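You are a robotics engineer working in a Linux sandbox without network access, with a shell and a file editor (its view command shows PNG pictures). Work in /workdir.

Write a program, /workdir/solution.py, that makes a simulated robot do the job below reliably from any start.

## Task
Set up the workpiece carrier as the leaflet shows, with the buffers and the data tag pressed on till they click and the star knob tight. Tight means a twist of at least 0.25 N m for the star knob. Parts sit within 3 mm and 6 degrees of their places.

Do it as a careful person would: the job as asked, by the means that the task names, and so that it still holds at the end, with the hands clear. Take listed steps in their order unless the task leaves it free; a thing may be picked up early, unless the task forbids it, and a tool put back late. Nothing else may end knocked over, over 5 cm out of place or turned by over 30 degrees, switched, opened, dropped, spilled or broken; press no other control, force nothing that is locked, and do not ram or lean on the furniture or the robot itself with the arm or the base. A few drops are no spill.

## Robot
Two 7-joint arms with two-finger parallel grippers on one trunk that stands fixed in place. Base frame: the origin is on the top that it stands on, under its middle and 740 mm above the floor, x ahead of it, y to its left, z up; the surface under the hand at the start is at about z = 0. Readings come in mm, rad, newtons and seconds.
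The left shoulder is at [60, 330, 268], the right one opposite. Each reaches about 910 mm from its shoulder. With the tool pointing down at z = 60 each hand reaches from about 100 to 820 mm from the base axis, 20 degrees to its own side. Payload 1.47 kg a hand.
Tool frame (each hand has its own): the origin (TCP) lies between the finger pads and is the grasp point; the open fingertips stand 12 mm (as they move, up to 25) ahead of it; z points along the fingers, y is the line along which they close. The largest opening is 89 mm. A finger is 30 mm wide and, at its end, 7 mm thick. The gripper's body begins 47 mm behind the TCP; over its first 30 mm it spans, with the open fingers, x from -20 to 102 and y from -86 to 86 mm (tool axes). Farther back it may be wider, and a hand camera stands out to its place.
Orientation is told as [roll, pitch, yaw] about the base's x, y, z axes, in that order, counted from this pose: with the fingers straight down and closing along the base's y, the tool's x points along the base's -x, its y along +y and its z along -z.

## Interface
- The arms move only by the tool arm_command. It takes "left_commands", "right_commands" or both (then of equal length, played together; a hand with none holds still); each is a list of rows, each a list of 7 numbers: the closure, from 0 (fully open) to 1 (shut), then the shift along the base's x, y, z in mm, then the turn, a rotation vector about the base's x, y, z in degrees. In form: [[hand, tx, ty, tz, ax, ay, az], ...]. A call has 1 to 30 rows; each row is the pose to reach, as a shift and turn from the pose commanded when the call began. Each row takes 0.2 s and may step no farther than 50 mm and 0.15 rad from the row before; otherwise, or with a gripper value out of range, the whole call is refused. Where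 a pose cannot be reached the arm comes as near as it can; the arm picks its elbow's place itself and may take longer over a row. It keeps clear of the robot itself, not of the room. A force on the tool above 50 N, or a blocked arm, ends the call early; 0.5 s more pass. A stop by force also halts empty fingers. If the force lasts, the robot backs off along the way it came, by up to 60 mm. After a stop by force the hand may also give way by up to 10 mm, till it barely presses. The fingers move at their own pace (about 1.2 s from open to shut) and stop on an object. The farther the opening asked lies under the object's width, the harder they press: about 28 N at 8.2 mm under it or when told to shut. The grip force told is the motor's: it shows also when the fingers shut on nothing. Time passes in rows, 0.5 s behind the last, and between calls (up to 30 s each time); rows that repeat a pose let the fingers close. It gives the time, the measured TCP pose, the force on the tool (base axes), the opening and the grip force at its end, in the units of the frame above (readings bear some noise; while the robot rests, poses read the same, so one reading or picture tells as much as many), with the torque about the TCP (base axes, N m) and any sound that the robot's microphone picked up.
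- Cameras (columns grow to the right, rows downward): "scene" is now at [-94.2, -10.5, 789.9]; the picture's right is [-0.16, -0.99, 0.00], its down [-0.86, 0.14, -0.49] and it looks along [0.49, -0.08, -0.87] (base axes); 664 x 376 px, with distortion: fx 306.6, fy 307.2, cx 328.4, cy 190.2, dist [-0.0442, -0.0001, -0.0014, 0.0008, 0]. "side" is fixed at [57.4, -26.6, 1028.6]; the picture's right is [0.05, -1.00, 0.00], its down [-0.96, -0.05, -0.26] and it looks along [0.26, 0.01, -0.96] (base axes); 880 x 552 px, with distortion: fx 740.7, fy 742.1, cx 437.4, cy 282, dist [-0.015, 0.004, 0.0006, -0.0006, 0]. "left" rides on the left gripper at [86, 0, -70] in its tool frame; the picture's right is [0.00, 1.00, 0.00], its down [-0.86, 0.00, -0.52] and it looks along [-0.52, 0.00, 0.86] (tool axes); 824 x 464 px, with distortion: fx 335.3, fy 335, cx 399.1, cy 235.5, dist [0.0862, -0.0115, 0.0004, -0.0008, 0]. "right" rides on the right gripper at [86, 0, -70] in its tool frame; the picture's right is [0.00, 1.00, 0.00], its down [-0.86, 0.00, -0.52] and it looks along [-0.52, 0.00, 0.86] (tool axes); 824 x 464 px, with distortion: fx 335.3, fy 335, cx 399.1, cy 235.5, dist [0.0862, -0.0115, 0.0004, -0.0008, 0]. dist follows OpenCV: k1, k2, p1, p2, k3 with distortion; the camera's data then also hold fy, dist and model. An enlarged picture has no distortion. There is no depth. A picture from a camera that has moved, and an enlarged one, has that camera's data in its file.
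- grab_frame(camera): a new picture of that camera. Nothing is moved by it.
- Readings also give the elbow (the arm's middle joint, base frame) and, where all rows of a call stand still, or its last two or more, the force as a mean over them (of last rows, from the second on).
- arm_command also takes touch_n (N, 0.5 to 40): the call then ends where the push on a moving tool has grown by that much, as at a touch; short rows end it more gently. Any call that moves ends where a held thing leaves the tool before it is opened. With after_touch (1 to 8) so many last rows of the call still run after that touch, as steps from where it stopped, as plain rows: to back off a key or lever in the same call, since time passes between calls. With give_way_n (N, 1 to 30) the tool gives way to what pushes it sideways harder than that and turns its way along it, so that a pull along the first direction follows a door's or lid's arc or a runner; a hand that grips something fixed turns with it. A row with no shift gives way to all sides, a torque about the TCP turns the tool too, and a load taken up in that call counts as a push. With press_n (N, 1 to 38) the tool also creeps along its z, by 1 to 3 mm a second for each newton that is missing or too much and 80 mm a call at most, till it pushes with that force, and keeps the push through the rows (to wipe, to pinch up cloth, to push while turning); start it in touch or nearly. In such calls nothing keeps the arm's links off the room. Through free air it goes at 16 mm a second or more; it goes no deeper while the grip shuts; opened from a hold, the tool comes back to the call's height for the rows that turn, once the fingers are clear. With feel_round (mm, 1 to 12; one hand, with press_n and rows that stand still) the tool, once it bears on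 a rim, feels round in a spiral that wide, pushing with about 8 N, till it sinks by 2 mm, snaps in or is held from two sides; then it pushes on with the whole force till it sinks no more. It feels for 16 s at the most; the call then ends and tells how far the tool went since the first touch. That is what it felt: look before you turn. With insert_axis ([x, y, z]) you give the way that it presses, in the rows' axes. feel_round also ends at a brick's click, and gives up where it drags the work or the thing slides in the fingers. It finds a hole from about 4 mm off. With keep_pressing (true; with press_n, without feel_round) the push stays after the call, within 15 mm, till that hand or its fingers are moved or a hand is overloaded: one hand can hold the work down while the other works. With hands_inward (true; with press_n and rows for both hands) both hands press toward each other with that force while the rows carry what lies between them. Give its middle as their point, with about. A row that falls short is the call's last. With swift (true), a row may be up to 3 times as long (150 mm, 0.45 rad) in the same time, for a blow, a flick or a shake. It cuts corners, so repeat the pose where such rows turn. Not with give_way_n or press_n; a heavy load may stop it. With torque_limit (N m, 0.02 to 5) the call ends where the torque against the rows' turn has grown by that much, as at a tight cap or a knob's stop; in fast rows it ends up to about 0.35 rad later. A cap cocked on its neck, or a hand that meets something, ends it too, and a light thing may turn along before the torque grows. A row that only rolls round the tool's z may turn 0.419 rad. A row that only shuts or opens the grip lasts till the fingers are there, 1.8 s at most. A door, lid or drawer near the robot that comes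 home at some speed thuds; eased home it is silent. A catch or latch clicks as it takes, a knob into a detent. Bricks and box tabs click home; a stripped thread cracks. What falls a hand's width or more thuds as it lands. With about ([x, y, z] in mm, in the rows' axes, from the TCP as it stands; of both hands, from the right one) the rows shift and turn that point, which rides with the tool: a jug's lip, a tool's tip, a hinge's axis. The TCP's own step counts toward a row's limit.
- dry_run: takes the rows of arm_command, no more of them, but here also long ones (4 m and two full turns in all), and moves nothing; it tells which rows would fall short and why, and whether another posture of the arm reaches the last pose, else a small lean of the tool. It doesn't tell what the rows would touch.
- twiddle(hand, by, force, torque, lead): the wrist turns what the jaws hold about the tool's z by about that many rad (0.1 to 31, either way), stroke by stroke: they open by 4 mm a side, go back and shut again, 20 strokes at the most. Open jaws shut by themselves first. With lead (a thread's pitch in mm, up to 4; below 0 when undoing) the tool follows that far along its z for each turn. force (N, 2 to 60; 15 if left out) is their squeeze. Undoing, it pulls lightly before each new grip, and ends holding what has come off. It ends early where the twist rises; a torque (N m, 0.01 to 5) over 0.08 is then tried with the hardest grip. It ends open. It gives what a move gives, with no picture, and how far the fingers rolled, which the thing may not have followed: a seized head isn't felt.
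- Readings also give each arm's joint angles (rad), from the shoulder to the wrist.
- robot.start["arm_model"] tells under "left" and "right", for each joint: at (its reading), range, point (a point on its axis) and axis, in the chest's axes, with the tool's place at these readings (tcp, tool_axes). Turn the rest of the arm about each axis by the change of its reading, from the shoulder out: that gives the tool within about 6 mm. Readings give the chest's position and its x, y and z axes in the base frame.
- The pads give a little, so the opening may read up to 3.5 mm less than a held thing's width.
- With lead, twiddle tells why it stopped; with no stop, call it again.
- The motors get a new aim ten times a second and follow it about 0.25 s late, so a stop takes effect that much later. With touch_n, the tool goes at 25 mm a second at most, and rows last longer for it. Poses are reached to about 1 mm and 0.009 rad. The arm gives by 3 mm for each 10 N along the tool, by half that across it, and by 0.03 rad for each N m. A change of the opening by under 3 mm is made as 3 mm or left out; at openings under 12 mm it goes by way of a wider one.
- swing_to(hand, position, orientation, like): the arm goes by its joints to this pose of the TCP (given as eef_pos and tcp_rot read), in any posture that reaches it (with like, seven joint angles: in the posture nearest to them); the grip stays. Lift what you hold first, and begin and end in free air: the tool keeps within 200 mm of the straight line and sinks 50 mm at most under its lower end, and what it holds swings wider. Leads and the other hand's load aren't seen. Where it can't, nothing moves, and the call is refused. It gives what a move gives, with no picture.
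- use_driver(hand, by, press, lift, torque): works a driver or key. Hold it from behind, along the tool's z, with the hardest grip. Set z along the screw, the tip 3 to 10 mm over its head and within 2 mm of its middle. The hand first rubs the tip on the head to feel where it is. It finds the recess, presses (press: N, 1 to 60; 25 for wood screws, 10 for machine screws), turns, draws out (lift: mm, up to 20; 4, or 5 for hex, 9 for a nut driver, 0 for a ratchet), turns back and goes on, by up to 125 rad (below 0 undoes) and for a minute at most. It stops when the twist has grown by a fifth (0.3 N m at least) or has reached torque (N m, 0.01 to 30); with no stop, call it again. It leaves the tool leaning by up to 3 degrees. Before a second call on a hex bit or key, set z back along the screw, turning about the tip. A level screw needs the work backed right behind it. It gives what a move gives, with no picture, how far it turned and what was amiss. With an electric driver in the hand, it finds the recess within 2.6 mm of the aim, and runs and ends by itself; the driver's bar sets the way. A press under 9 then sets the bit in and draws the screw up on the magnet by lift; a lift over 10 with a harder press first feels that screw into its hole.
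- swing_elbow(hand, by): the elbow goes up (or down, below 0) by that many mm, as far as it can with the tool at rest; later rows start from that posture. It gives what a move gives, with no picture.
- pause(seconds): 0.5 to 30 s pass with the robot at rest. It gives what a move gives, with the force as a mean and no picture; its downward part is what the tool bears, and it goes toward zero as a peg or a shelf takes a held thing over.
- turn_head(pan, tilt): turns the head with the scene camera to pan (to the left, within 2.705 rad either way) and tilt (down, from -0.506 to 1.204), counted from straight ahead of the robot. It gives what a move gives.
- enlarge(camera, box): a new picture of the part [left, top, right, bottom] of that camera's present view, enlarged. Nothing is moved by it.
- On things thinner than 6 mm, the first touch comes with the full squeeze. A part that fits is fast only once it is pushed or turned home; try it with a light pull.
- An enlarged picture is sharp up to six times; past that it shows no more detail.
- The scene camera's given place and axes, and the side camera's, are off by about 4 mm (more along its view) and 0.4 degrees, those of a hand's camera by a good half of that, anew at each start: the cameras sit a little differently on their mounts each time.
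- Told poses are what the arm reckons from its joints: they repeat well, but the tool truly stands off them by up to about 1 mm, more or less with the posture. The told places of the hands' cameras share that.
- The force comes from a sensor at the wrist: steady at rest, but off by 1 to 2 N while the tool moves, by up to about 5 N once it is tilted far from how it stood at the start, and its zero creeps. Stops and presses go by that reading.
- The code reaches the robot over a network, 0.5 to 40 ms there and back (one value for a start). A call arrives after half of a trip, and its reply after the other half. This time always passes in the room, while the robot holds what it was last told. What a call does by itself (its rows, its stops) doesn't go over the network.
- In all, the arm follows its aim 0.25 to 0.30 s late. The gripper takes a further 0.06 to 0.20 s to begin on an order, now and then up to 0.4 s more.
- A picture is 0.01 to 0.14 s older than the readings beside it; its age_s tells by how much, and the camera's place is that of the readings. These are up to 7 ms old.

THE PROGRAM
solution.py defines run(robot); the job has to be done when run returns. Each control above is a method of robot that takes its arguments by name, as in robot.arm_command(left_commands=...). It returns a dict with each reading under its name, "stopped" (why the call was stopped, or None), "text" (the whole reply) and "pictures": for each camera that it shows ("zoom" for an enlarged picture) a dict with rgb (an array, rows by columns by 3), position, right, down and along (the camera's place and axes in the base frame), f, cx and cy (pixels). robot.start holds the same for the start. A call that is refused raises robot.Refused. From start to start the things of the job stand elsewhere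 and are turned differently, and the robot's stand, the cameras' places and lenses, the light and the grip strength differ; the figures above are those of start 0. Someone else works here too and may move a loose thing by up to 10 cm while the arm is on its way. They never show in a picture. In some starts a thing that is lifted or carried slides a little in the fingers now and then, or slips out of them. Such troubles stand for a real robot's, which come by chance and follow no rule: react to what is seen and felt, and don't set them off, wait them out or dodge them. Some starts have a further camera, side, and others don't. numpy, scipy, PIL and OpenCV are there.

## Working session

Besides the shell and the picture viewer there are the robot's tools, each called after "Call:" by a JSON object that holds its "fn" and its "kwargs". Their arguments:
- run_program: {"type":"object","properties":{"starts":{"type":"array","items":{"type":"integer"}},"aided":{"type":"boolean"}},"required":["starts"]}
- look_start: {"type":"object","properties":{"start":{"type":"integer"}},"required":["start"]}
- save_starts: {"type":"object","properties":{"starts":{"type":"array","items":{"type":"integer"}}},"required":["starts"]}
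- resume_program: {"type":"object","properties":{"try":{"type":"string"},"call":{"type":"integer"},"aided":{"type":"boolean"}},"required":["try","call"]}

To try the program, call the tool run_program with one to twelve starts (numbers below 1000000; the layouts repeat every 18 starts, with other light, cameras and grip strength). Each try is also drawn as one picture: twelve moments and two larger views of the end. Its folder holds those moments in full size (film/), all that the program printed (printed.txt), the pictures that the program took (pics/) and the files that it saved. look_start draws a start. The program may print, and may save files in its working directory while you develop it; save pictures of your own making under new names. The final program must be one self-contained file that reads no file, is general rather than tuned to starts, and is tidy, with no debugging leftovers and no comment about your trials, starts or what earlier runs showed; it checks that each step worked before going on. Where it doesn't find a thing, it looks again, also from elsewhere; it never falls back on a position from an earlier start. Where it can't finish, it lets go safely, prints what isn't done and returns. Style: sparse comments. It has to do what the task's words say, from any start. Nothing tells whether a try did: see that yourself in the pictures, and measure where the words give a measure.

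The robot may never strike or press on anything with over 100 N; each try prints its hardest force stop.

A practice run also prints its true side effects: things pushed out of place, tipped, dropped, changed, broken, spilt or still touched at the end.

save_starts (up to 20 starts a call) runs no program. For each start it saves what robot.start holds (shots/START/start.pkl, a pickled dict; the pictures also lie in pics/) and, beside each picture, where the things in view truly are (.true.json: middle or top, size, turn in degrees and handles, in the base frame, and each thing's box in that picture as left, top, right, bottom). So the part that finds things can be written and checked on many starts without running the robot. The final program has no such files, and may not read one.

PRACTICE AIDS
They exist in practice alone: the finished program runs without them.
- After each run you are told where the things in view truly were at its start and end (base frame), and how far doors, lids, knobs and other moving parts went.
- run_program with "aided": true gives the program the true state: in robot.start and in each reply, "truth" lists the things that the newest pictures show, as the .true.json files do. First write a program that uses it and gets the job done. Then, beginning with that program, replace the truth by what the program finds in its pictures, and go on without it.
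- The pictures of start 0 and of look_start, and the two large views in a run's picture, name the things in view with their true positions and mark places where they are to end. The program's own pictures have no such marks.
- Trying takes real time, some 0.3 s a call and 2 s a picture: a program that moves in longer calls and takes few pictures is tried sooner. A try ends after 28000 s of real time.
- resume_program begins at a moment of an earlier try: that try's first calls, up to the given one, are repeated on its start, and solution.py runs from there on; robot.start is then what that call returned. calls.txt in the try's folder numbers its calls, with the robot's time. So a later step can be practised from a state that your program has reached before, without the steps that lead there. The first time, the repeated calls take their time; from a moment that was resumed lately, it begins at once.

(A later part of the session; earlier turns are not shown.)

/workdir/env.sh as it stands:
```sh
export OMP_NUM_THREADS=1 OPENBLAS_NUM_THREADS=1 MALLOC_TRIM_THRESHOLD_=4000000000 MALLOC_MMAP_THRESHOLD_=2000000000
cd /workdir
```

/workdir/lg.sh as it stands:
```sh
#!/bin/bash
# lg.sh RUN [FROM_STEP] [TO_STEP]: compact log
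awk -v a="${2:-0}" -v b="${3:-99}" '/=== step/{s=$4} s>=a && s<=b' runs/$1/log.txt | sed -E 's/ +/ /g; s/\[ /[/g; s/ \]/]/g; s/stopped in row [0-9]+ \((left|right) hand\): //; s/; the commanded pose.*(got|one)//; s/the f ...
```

```bash
cd /workdir && . ./env.sh; cat mont.py | head -20; cat dev.py; for s in 144 146 156 161 153 145; do echo "## $s"; W=230 ./lg.sh 036_start$s 9 9 | grep -v elbow | sed -E 's/things.*(nest [^;]*).*/things \1/' | sed -n '5,15p' | cut -c1-200; done
```

```text
import sys, cv2, numpy as np
def mont(files, cols, out, scale=1.0, crop=None):
    ims=[]
    for f in files:
        im=cv2.imread(f) if isinstance(f,str) else f
        if im is None: continue
        if crop: im=im[crop[1]:crop[3],crop[0]:crop[2]]
        im=cv2.resize(im,None,fx=scale,fy=scale,interpolation=cv2.INTER_AREA if scale<1 else cv2.INTER_CUBIC)
        if isinstance(f,str): cv2.putText(im,f[-28:],(3,14),0,0.45,(0,255,255),1)
        ims.append(im)
    h=max(i.shape[0] for i in ims); w=max(i.shape[1] for i in ims)
    rows=(len(ims)+cols-1)//cols
    M=np.zeros((rows*h,cols*w,3),np.uint8)
    for k,i in enumerate(ims):
        M[k//cols*h:k//cols*h+i.shape[0],k%cols*w:k%cols*w+i.shape[1]]=i
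    cv2.imwrite(out,M)
if __name__=='__main__':
    mont(sys.argv[4:],int(sys.argv[1]),sys.argv[3],float(sys.argv[2]))
import json,glob,sys,os,pickle,time
from lib import *
import lib
from mont import mont
np.set_printoptions(precision=2,suppress=True,linewidth=200)
NAMES={'carrier plate':'carrier','buffer board':'board A','pin board':'board B','nest plate':'nest','leaflet':'leaflet','corner buffer':'buffer','data tag':'tag','brass bush':'bush','thin locating pin':'thin pin','thick locating pin':'thick pin','thick washer':'washer','star knob':'knob'}
DIRS=sorted(glob.glob('runs/00[678]_*'))
class H:
    def __init__(s,n): s.name=n; s.mount=np.eye(4); s.side=1 if n=='left' else -1; s.balance=np.ones(3)
def load(d):
    D=json.load(open(d+'/data.json')); hands={n:H(n) for n in ('left','right')}; views=[]
    for e in D['log']:
        p=dict(e['cam']); p['rgb']=cv2.imread(d+'/d%02d.png'%e['n'])[...,::-1]
        v=View(p,hands[e['hand']],np.array(e['T']),e['gap']); v.tag=e['tag']; v.n=e['n']; views.append(v)
    truth=[]
    for t in D['truth']:
        k=NAMES[t['name']]
        if any(x.kind==k and norm(x.c-t['centre'])<4 for x in truth): continue
        T=pose(np.array(t['centre'])-UP*t['size'][2]/2,turn_z(t['yaw']))
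        if k not in PROFILES and k!='nest': T[2,3]=0
        if k=='leaflet': T=T@pose([0,-96.5,0])
        th=Thing(k,T); th.t=t; th.c=np.array(t['centre']); truth.append(th)
    return hands,views,truth
def draw(view,things,up=1,crop=None,solids=()):
    im=cv2.resize(view.rgb.astype(np.uint8)[...,::-1],None,fx=up,fy=up,interpolation=cv2.INTER_CUBIC)
    for t in things:
        pts=outline(t.kind,apply(inverse(t.T),view.eye),1.5)[0]
        pts=apply(t.T,pts); pts=pts[view.sees(pts,solids)]
        for u in (view.project(pts)+0.5)*up-0.5: cv2.circle(im,tuple(np.round(u*16).astype(int)),12,(255,0,255),-1,cv2.LINE_AA,4)
    if crop is not None:
        X,r=crop; u=view.project(X)*up; h=int(r*view.scale(X)*up)
        im=cv2.getRectSubPix(im,(2*h,2*h),tuple(map(float,u)))
    return im
def loadcal(d):
    hands,views,truth=load(d); c=pickle.load(open(d+'/cal.pkl','rb'))
    for n,h in hands.items(): h.mount=c['mount'][n]
    for v in views: v.slack=c['slack'].get(v.n,np.eye(4))
    for t in truth:
        if t.kind in c['plates']: t.T=c['plates'][t.kind]
    return hands,views,truth
def full(d):
    hands,views,truth=loadcal(d); P=pickle.load(open(d+'/parts.pkl','rb'))
    for i,T in P.items(): truth[i].T=T
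    for h in hands.values(): h.mat=np.mean([mat_colour(v) for v in views[:4] if v.hand is h],0)
    flats=[t for t in truth if t.kind not in PROFILES]; parts=[t for t in truth if t.kind in PROFILES]
    return hands,views,flats,parts
def lv(run,n):
    s=pickle.load(open('runs/%s/v%03d.pkl'%(run,n),'rb')); h=H(s['hand']); hs=s['hands'][s['hand']=='right']; h.mount=hs['mount']; h.mat=hs['mat']
    p=dict(position=s['told'][:3,3],right=s['told'][:3,0],down=s['told'][:3,1],along=s['told'][:3,2],f=s['f'],cx=s['middle'][0],cy=s['middle'][1],rgb=cv2.imdecode(s['png'],1))
    v=View(p,h,s['T'],s['gap']); v.n=n; v.things=[]
    for k,T,sc,seat in s['things']:
        t=Thing(k,T,sc); t.seat=seat; v.things.append(t)
    v.held=None if hs['held'] is None else v.things[hs['held']]; v.grip=hs['grip']; v.s=s
    v.first=lambda kind:next(t for t in v.things if t.kind==kind)
    return v
class Dry:
    class Refused(Exception): pass
    def dry_run(s,**k): return {'text':'ok'}
    def swing_elbow(s,**k): raise s.Refused('dry')
def cell_at(run,n):
    """Offline Cell in the state of logged view n."""
    s=pickle.load(open('runs/%s/v%03d.pkl'%(run,n),'rb')); z=pickle.load(open(sorted(glob.glob('runs/%s/state*.pkl'%run))[-1],'rb'))
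    r=Dry(); r.start=z['start']; c=Cell(r); c.reply=s['reply']; c.clutter=s['clutter']; c.bare=z['bare']
    for k,T,sc,seat in s['things']:
        t=Thing(k,T,sc); t.seat=seat; c.things.append(t)
    for h,d in zip(c.hands,s['hands']):
        h.mount,h.mat,h.opening,h.grip=d['mount'],d['mat'],d['opening'],d['grip']; h.held=None if d['held'] is None else c.things[d['held']]
    return c
def put(hand,T,gap=None):
    r=hand.cell.reply=dict(hand.cell.reply); r[hand.name+'_eef_pos']=T[:3,3]; r[hand.name+'_tcp_rot']=Rotation.from_matrix(T[:3,:3]@DOWN).as_euler('xyz')
    q=hand.chain.solve(T)
    if q is not None: r[hand.name+'_joint angles']=q
    if gap is not None: r[hand.name+'_finger_gap']=gap; hand.opening=gap
## 144
 558.4 down [-0.38 0.35 -0.41] False [435.02 -288.05 38.09] 0
 559.9 shut 48.0 48 [0.2 -0.3 -0.7]
 565.2 DROP 0.81 [372.2 -81.5 117.8] [361.55 -43.75 120.2]
 567.7 TROUBLE test drop
 604.2 things nest 375,-81,48 t0 s93
 631.4 inspect nest [375.41 -81.7 48.34] [74, 75] [('nest', 1, 83), ('nest', 1, 83), ('nest', 1, 83), ('nest', 1, 65)] [375.11 -81.64 48.34]
 631.4 TROUBLE the nest cannot be grasped
 670.7 things nest 374,-81,48 t0 s89
 693.1 inspect nest [374.88 -81.29 48.69] [80, 81] [('nest', 1, 91), ('nest', 1, 91), ('nest', 1, 91), ('nest', 1, 71)] [375.25 -82.1 48.93]
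 693.1 TROUBLE the nest cannot be grasped
 732.1 things nest 375,-82,48 t0 s93
## 146
 521.1 down [-0.1 -0.19 0.23] False [384.4 -285.99 38.13] 0
 522.5 shut 48.1 48 [0.5 0.3 1.1]
 529.0 DROP 0.95 [342.8 -36.6 119.6] [339.71 -18.75 120.2]
 531.5 TROUBLE test drop
 569.4 things nest 342,-36,32 t0 s0
 595.7 inspect nest [342.57 -36.62 32.] [71, 72] [('nest', 13, -11), ('nest', 12, -12), ('nest', 9, -14), ('nest', 7, -15)] [343.77 -37.85 33.8]
 595.7 TROUBLE the nest is not where it was seen
 633.9 things nest 338,-52,37 t0 s42
 668.1 inspect nest [338.89 -52.51 37.94] [77, 78] [('nest', 39, 89), ('nest', 39, 89), ('nest', 39, 89), ('nest', 39, 63)] [337.88 -56.05 41.69]
 668.1 TROUBLE the nest cannot be grasped
 704.5 things nest 337,-55,41 t38 s88
## 156
 582.0 down [-0.59 0.24 -0.36] False [350.81 -236.56 38.14] 0
 583.2 shut 48.1 48 [-0.5 -0.1 -0.6]
 588.3 DROP 0.81 [304.4 -31.5 117.] [291.78 23.37 120.2]
 590.9 TROUBLE test drop
 629.7 things nest 315,-36,38 t0 s40
 662.2 inspect nest [315.47 -36.01 38.46] [74, 75] [('nest', 28, 96), ('nest', 28, 96), ('nest', 28, 96), ('nest', 28, 67)] [315.3 -35.96 38.06]
 662.2 TROUBLE the nest cannot be grasped
 701.1 things nest 315,-35,37 t27 s89
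 733.4 inspect nest [315.19 -35.68 37.51] [80, 81] [('nest', 28, 98), ('nest', 28, 98), ('nest', 28, 98), ('nest', 28, 69)] [315.42 -35.78 38.34]
 733.4 TROUBLE the nest cannot be grasped
 771.7 things nest 315,-35,38 t27 s90
## 161
 559.2 down [-0.2 0.22 0.6] False [384.9 -235.28 37.8] 0
 560.4 shut 47.9 48 [0.5 0.2 1.]
 566.0 DROP 0.96 [289.6 -3. 119.8] [282.4 14.91 120.2]
 568.8 TROUBLE test drop
 606.5 things nest 289,-2,31 t0 s0
 640.4 inspect nest [289.74 -2.85 32.] [73, 74] [('nest', 8, -11), ('nest', 8, -12), ('nest', 10, -12), ('nest', 10, -15)] [287.97 -3.69 26.9]
 640.4 TROUBLE the nest is not where it was seen
 679.1 things nest 316,-4,40 t0 s38
 707.0 inspect nest [316.93 -4.12 40.92] [79, 80] [('nest', 2, 8), ('nest', 0, 4), ('nest', 6, -3), ('nest', 15, -4)] [317.47 -4.82 40.24]
 707.0 TROUBLE the nest is not where it was seen
 745.0 things nest 314,-4,38 t0 s47
## 153
 677.4 down [0.81 0.18 -0.45] False [405.61 -282.42 38.45] 0
 678.5 shut 48.0 48 [-0.1 0. 0.1]
 684.7 DROP 0.9 [278.8 -60.7 118.1] [263.52 -34.99 120.2]
 687.2 TROUBLE test drop
 697.6 unflip right [-0.52 -0.68 -0.01 2.31 -0. 1.52 0.]
 730.9 things nest 278,-60,31 t0 s0
 761.7 inspect nest [278.37 -60.98 32.] [83, 84] [('nest', 9, -21), ('nest', 9, -22), ('nest', 5, -23), ('nest', 13, -24)] [277.17 -61.94 31.72]
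 761.7 TROUBLE the nest is not where it was seen
 798.8 things nest 333,-103,15 t0 s34
 833.1 inspect nest [333.56 -103.22 15.17] [89, 90] [('nest', 5, 12), ('nest', 8, 11), ('nest', 7, 9), ('nest', 7, 8)] [332.45 -104.3 21.18]
 833.1 TROUBLE the nest is not where it was seen
## 145
 575.1 down [-0.09 -0.34 0.39] False [400.31 -363.24 38.29] 0
 576.5 shut 47.9 48 [0.5 -0.3 0.1]
 581.1 DROP 0.62 [354.2 -190.4 114.8] [329.01 -95.5 120.2]
 583.6 TROUBLE test drop
 621.7 things nest 355,-220,8 t0 s88
 650.6 inspect nest [355.71 -220.53 8.5] [74, 75] [('nest', 0, 97), ('nest', 0, 97), ('nest', 0, 97), ('nest', 0, 71)] [356.28 -220.26 8.21]
 650.6 plan right 3.24 b -10 w 48 10 final [-0.17 -0.03 -0.98] [332. -95. 68.] [-0.17 -0.01 -0.98]
 654.4 pregrasp 76 0.9 398 [0.87 0.12 0.78]
 658.6 down [-1.68 -0.51 -10.26] True [356.33 -220.26 8.23] 0
 658.6 TROUBLE the fingers met something beside the nest
 698.4 things nest 356,-220,7 t0 s86
```

```bash
cd /workdir && ls && wc -l src/*.py && cat build.sh
```

```text
bench.py
build.sh
calall.py
cmp.py
colstat.py
dev.py
e.py
ed.py
env.sh
fitdims.py
fitknob.py
fitparts.py
lg.sh
lib.py
mont.py
pics
resume.py
runs
scan.py
shots
show.py
solution.py
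src
start0
t1.py
t10.py
t11.py
t12.py
t13.py
t14.py
t15.py
t16.py
t17.py
t18.py
t19.py
t2.py
t20.py
t21.py
t22.py
t23.py
t24.py
t25.py
t26.py
t27.py
t28.py
t29.py
t3.py
t30.py
t31.py
t32.py
t4.py
t5.py
t6.py
t7.py
t8.py
t9.py
tr.sh
v
   135 src/a_geometry.py
   114 src/b_things.py
   336 src/c_motion.py
   361 src/d_vision.py
   321 src/e_finding.py
    60 src/exp1.py
    58 src/exp2.py
    34 src/exp3.py
    32 src/exp4.py
    40 src/exphead.py
   283 src/f_planning.py
   214 src/g_cell.py
   344 src/h_job.py
    29 src/kin0.py
    77 src/x_collect.py
    43 src/x_log.py
  2481 total
#!/bin/bash
# build.sh lib -> lib.py ; build.sh dev [FILE..] -> solution.py with logging ; build.sh final -> clean solution.py
cd /workdir
cat src/[a-h]_*.py | grep -v '#DEV$' > lib.py
if [ "$1" = dev ]; then shift; cat src/[a-h]_*.py src/x_log.py "$@" > solution.py; python3 -c "import solution"; fi
if [ "$1" = final ]; then cp lib.py solution.py; python3 -c "import solution"; fi
```

```bash
cd /workdir && cat src/f_planning.py
```

```text
# ---------------------------------------------------------------- grasps

# Where the fingers may take a part: from and to which height, and its width there.
BANDS = {
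    'buffer': [(0.5, 19.5, 38)], 'tag': [(0.5, 12.3, 29.8)], 'washer': [(0.4, 7.6, 31.4)], 'nest': [(0, 16, 48)],
    'bush': [(14.5, 22.5, 27.6), (1.7, 14, 17.7)], 'knob': [(16, 25, 38.5), (0, 16, 18.4)],
    'thin pin': [(18, 30, 21.8), (30, 47, 11.8), (1.6, 18, 11.7)],
    'thick pin': [(18, 30, 21.8), (30, 47, 15.7), (1.6, 18, 11.7)],
}
# Up to which tilt a part that is let go falls on its foot, and between which tilts on its side.
TOPPLES = {'buffer': (30, 78, 102), 'tag': (35, 82, 98), 'washer': (50, 0, 0), 'nest': (12, 0, 0),
           'bush': (10, 55, 108), 'knob': (10, 45, 108), 'thin pin': (-1, 75, 105), 'thick pin': (-1, 75, 105)}
APPROACH = 55.0
NUDGES = (36, 26)


class Grip(NamedTuple):
    T: np.ndarray
    lean: int
    width: float
    cost: float


class Plan(NamedTuple):
    cost: float
    hand: Hand
    grip: Grip
    opening: float
    pick: np.ndarray
    place: np.ndarray
    station: np.ndarray


@functools.lru_cache(None)
def grips(kind):
    """The ways to hold a part, as poses of the tool in the part's frame."""
    result = []
    for low, high, width in BANDS[kind]:
        tip = fingertip(width)
        wider = [solid for solid in own_solids(kind) if kind in PROFILES and solid[1][0] > width / 2 + 3]
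        fingers = np.vstack([points for points, _ in gripper_pieces(round(width))[:3]])
        choices = (((0, 180), range(-30, 40, 10), (0,)) if kind == 'nest'
                   else ((0,), range(-170, 190, 10), (0, -5, 5, -9, 9, -12, 12)))
        for yaw, lean, offset, depth in itertools.product(*choices, (0, 1.4, 2.5, 4, 6, 8, 12)):
            if abs(offset) > 10 and not 20 <= -lean * np.sign(offset) <= 40:
                continue
            T = pose(UP * (low + high) / 2 - tool(yaw, lean) @ [offset, 0, tip - depth], tool(yaw, lean))
            x, _, z = apply(inverse(T), np.arange(low + 0.25, high, 0.5)[:, None] * UP).T
            contact = 0.5 * ramp(np.minimum(15 - np.abs(x), tip - z), 0, 3.5).sum()
            if contact > 2.7 and all(distance(apply(T, fingers), solid).min() > 1.5 for solid in wider):
                cost = 5 / min(contact, 10) + 0.05 * abs(offset) + 0.5 * (abs(offset) > 10) + 0.02 * abs(depth - 6)
                result.append(Grip(T, lean, width, cost))
    if kind in PROFILES:
        # End to end, which only serves to fetch a lying part out of a tight spot.
        for yaw, offset, depth in itertools.product((90, -90), (0, -6, 6, -11, 11), (4, 7)):
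            R = turn_y(90) @ tool(yaw)
            T = pose(UP * height(kind) / 2 - R @ [offset, 0, fingertip(height(kind)) - depth], R)
            result.append(Grip(T, 90, height(kind), 4 + 0.1 * abs(offset) + 4 / depth))
    return result


@functools.lru_cache(None)
def spins(step):
    return np.array([pose(R=turn_z(turn)) for turn in range(0, 360, step)])


@functools.lru_cache(None)
def gripper_corners(gap):
    tips, *_, body, camera, _ = (points for points, _ in gripper_pieces(round(gap)))
    groups = [tips[tips[:, 1] > 0], tips[tips[:, 1] < 0], body, camera]
    return np.vstack([box_surface(group.min(0), group.max(0), 100) for group in groups])


def corners_clear(poses, gap, room):
    """A quick first test for many poses of the tool."""
    points = gripper_corners(gap) @ poses[:, :3, :3].transpose(0, 2, 1) + poses[:, None, :3, 3]
    return np.minimum(room.around(points[:, :16], 1), room.around(points[:, 16:], 1)) > 0.9


def tightness(T, gaps, room):
    """A cost for how close the gripper at T comes to things; it may come closer from above than from the side."""
    if any(room.clearance(T, gap, 1) < 0.9 for gap in gaps):
        return np.inf
    return 0.25 * (4.5 - min(room.clearance(shifted(T, UP * 4), gap, 4.5) for gap in gaps)) ** 2


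def seating(hand, kind, grip, seat, room):
    """The cost and the tool's pose of the best way to put the part in its seat with this grip."""
    best = np.inf, None
    if not -40 <= grip.lean <= 60 or kind == 'knob' and (grip.width < 30 or grip.lean or abs(grip.T[0, 3]) > 1):
        return best
    poses = seat @ spins(360 if kind == 'nest' else 15) @ grip.T
    options = [(hand.effort(T), T) for T in poses[corners_clear(poses, grip.width + 6, room)]]
    for effort, T in sorted(options, key=rating):
        if effort < best[0]:
            best = min(best, (effort + tightness(T, (grip.width, grip.width + 6), room), T), key=rating)
    return best[0] + (abs(grip.lean) / 25) ** 1.5, best[1]


def station(hand, bare, room):
    """A free place on the mat, with a bearing in which the tool can lean far to both sides there."""
    raised = Room([(shifted(T, UP * 20), half, is_round) for T, half, is_round in room.solids])
    free, places = ndimage.distance_transform_edt(np.pad(bare, 1))[1:-1:6, 1:-1:6] * CELL, AREA[::6, ::6]
    headroom = np.min([distance(places + UP * 180, solid) for solid in ROBOT_SOLIDS + hand.cell.backdrop()], 0)
    costs = norm(places - [340, 300 * hand.side, 0]) / 250 + ramp(headroom, 220, 80) * 3 - np.minimum(free, 80) / 30

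    def roomy(place, yaw, lean):
        T = pose(place + UP * 38, tool(yaw, lean))
        return all(raised.clearance(backed(T, by), 50, 7) > 6 for by in (90, 45, 0))

    options = []
    for cost, place in sorted(zip(costs[free > 35], places[free > 35]), key=rating)[:150]:
        if len(options) > 8 and cost > sorted(option[0] for option in options)[8]:
            break
        for yaw in range(0, 360, 30):
            if roomy(place, yaw, 60) and roomy(place, yaw, -28):
                poses = [pose(place + UP * 38, tool(yaw, lean)) for lean in (60, -28)]
                cramped = sum(not roomy(place, yaw + turn, 60) for turn in (-20, 20))
                used = sum(norm(place - T[:3, 3]) < 80 and turn_z(yaw)[:, 0] @ T[:3, 0] > 0.7
                           for T in hand.cell.stations[:-1])
                strain = sum(hand.strain(shifted(T, -UP * 15)) for T in poses)
                options.append((cost + 0.5 * cramped + 2 * used + strain, pose(place, turn_z(yaw)), poses))
    for cost, place, poses in sorted(options, key=rating)[:20]:
        if np.isfinite(cost) and hand.route(shifted(poses[0], UP * 30), poses):
            return place
    return None


def stages_left(kind, tilt):
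    """How many more times a part that is let go at this tilt has to be handled; None if it might fall either way."""
    upright, low, high = TOPPLES[kind]
    return 1 if tilt <= upright else 2 if low <= tilt <= high else 3 if tilt > 165 else None


def setting_down(hand, thing, grip, place, room):
    """The cost and the tool's pose of the best way to set the part down with this grip, nearer to upright."""
    options = [(np.inf, None)]
    for lean in range(-25, 61, 5) if place is not None else ():
        R = tool(0, lean) @ grip.T[:3, :3].T
        tilt = angle_between(R[:, 2], UP)
        stages = stages_left(thing.kind, tilt)
        if stages is None:
            continue
        idle = len(hand.cell.stations) * (1 < stages >= (stages_left(thing.kind, thing.tilt) or 3))
        if stages == 2 and ('pin' in thing.kind or abs(R[1, 2]) > 0.5):
            R = turn_z(-np.degrees(np.arctan2(R[1, 2], R[0, 2]))) @ R
        T = place @ pose(UP * resting_heights(thing.kind, R, [0])[0], R) @ pose(-UP * height(thing.kind) / 2) @ grip.T
        drop = max(1.2 - apply(T, gripper_corners(grip.width))[:16, 2].min(), 0)
        askew = min(abs(tilt - resting) for resting in RESTING_TILTS.get(thing.kind, (0,)))
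        if drop < 6:
            cost = 6 * stages + 10 * idle + drop / 2 + askew / 12 + ((lean - 10) / 35) ** 2
            options.append((cost, shifted(T, UP * drop)))
    best = options[0]
    for cost, T in sorted(options[1:], key=rating):
        if cost < best[0]:
            cost += tightness(T, (grip.width, grip.width + 10), room) + hand.effort(T)
            best = min(best, (cost, T), key=rating)
    return best


def picks(thing, grip, room):
    """Poses of the tool that take the thing with this grip, from above and with the corners clear, and their costs."""
    step = 360 if thing.kind == 'nest' else 60 if thing.kind == 'knob' and grip.width > 30 else 15
    poses = thing.T @ spins(step) @ grip.T
    poses = poses[(poses[:, 2, 2] < -0.45) & (poses[:, 2, 0] > -0.6)]
    costs = (np.degrees(np.arccos(np.clip(-poses[:, 2, 2], -1, 1))) / 45) ** 2 + 2 * poses[:, 2, 1] ** 2
    if thing.tilt > 45:
        # A lying part rolls aside, so one finger may come down close along it.
        poses = np.vstack([poses @ pose([0, shift, 0]) for shift in (0, -3, 3)])
        costs = np.r_[costs, costs + 3, costs + 3]
    clear = corners_clear(poses, grip.width + 5, room) if len(poses) else []
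    return poses[clear], costs[clear]


def picking(grip, T, room):
    """The cost of the pick and the opening to come with."""
    tight, opening = min((tightness(T, (grip.width, grip.width + extra), room) + 2.5 - extra / 4, grip.width + extra)
                         for extra in (10, 5))
    if np.isinf(tight) or any(room.clearance(backed(T, by), opening, 3) < 2 for by in (12, 25, 40, APPROACH)):
        return np.inf, opening
    return tight, opening


def plans(cell, thing, seat):
    """Ways to take the thing to its seat, or to a better pose on the table; the best first."""
    room = cell.room(but=thing)
    stations = functools.lru_cache(None)(lambda hand: station(hand, cell.bare_mat(but=thing), room))

    def by_grip(hand, grip, poses, awkward):
        """Yields ever closer lower bounds of the cost, and a plan once its cost is known."""
        cost = grip.cost + np.clip(-hand.side * thing.centre[1] / 40, 0, 2.5)
        for T in (plan.pick for plan in cell.tried if plan.hand is hand):
            awkward = awkward + 0.6 + 1.5 * (np.abs(poses - T)[:, :3] < [0.3, 0.3, 0.3, 15]).all((1, 2))
        yield cost + awkward.min() + min(abs(grip.lean) / 25, 3.3) ** 1.5 + 2, None
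        awkward = awkward + [hand.effort(T) for T in poses]
        yield cost + awkward.min() + min(abs(grip.lean) / 25, 3.3) ** 1.5 + 1, None
        (onward, place), via = seating(hand, thing.kind, grip, seat, room), None
        if onward > 7:
            yield cost + awkward.min() + 7, None
            staging = setting_down(hand, thing, grip, stations(hand), room)
            if staging[0] < onward:
                (onward, place), via = staging, stations(hand)
        found = []
        for k in np.argsort(awkward):
            bound = cost + onward + awkward[k]
            while found and found[0][0] <= bound:
                yield heapq.heappop(found)[::2]
            yield bound, None
            tight, opening = picking(grip, poses[k], room)
            heapq.heappush(found, (bound + tight, k, Plan(bound + tight, hand, grip, opening, poses[k], place, via)))
        yield from (entry[::2] for entry in sorted(found))

    def by_hand(hand):
        count = 0
        for cost, plan in heapq.merge(*(by_grip(hand, *option) for option in options if len(option[1])), key=rating):
            if np.isinf(cost) or count == 30:
                return
            count += plan is not None
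            yield cost, plan

    options = [(grip, *picks(thing, grip, room)) for grip in grips(thing.kind)]
    return (plan for _, plan in heapq.merge(*map(by_hand, cell.hands), key=rating) if plan)


def touching(thing, R, spot, toward, gap):
    """The pose in which the shut fingers, going toward the spot, have come within that gap of the thing."""
    fingers = np.vstack([piece for piece, _ in gripper_pieces(0)[:2]]) @ R.T
    toe = fingers[fingers[:, 2] < fingers[:, 2].min() + 2].mean(0)
    places = spot - toe - np.arange(60, 0, -1.0)[:, None] * toward
    return pose(places[np.argmax(Room(thing.solids()).around(fingers + places[:, None], 4) < gap)], R)


def part_shoves(thing, room):
    """Pushes that take a part out of a tight spot: their cost, where the fingers aim and how far they go."""
    points = apply(thing.T, part_cloud(thing.kind)) + UP * 3
    least = min(room.around(points), 0)

    def space(travel):
        return sum(room.around(thing.centre[None] + travel + UP * z, z) / z for z in (30, 130))

    for bearing, length in itertools.product(range(0, 360, 10), (50, 100)):
        way, across = turn_z(bearing).T[:2]
        rear = (points[points @ way < (points @ way).min() + 3].mean(0) - thing.centre) * [1, 1, 0]
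        if (angle_between(-rear, way) <= 20 and space(way * length) > min(space(0) + 0.1, 1.9)
                and all(room.around(points + way * by) >= least for by in range(10, length + 30, 10))):
            for aside in np.array([0, -0.25, 0.25, -0.42, 0.42]) * min(np.ptp(points @ across), 30):
                spot = thing.centre * [1, 1, 0] + UP * 5 + aside * across
                if room.around(spot[None] + rear - 8 * way + UP * 10) > 5:
                    yield abs(aside) / 2 - 8 * space(way * length), spot, way * length


def board_shoves(board, thing, others):
    """Pushes that slide a board a little away from a part that lies against its side."""
    half, local = np.array(PLATES[board.kind][0]) / 2, apply(inverse(board.T), thing.centre)
    side = np.argmax(np.abs(local[:2]) - half[:2])
    way, along = -np.sign(local[side]) * board.T[:3, side], board.T[:3, 1 - side]
    footprint = apply(board.T, box_surface(-half * [1, 1, 0] + UP * 5, half * [1, 1, 0] + UP * 5, 10))
    for length, offset in itertools.product(NUDGES, range(-60, 61, 15)):
        if 0 < abs(local[side]) - half[side] < 25 and Room(others).around(footprint + way * (length + 4)) > 0:
            spot = board.T[:3, 3] - way * half[side] + along * offset + UP * 5
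            yield abs(offset) / 20 - length / 5, spot, way * length


def shoves(cell, thing):
    """Ways to make room round a part with shut fingers, by pushing it or else a board; the best first."""
    leanings = [(0, 0), *itertools.product(range(0, 360, 30), (20, 35, 50))]
    boards = [board for board in cell.things if 'board' in board.kind and board.kind not in cell.nudged]
    for pushed in [thing, *boards]:
        room, options = cell.room(but=pushed), []
        pushes = part_shoves(thing, room) if pushed is thing else board_shoves(pushed, thing, cell.solids(but=pushed))
        for cost, spot, travel in pushes:
            way = unit(travel)
            for (yaw, lean), spin in itertools.product(leanings, range(0, 360, 90)):
                R = tool(np.degrees(np.arctan2(way[1], way[0])) + yaw, lean) @ turn_z(spin)
                askew = np.abs(way @ R[:, :2]).min() + abs(np.cross(UP, way) @ R[:, 2])
                options.append((cost + lean / 30 + 2 * askew, R, spot, travel))
        for _, R, spot, travel in sorted(options, key=rating)[:8000]:
            T = touching(pushed, R, spot, unit(travel), 3.5)
            poses = [backed(T, by) for by in (0, 20, APPROACH)] + [shifted(T, travel * k / 5) for k in range(1, 6)]
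            if all(room.clearance(each, 0, 2) > 1 for each in poses):
                hands = sorted(cell.hands, key=lambda hand: hand.effort(T))
                yield from ((hand, pushed, T, travel) for hand in hands if hand.strain(T) < 3)
```

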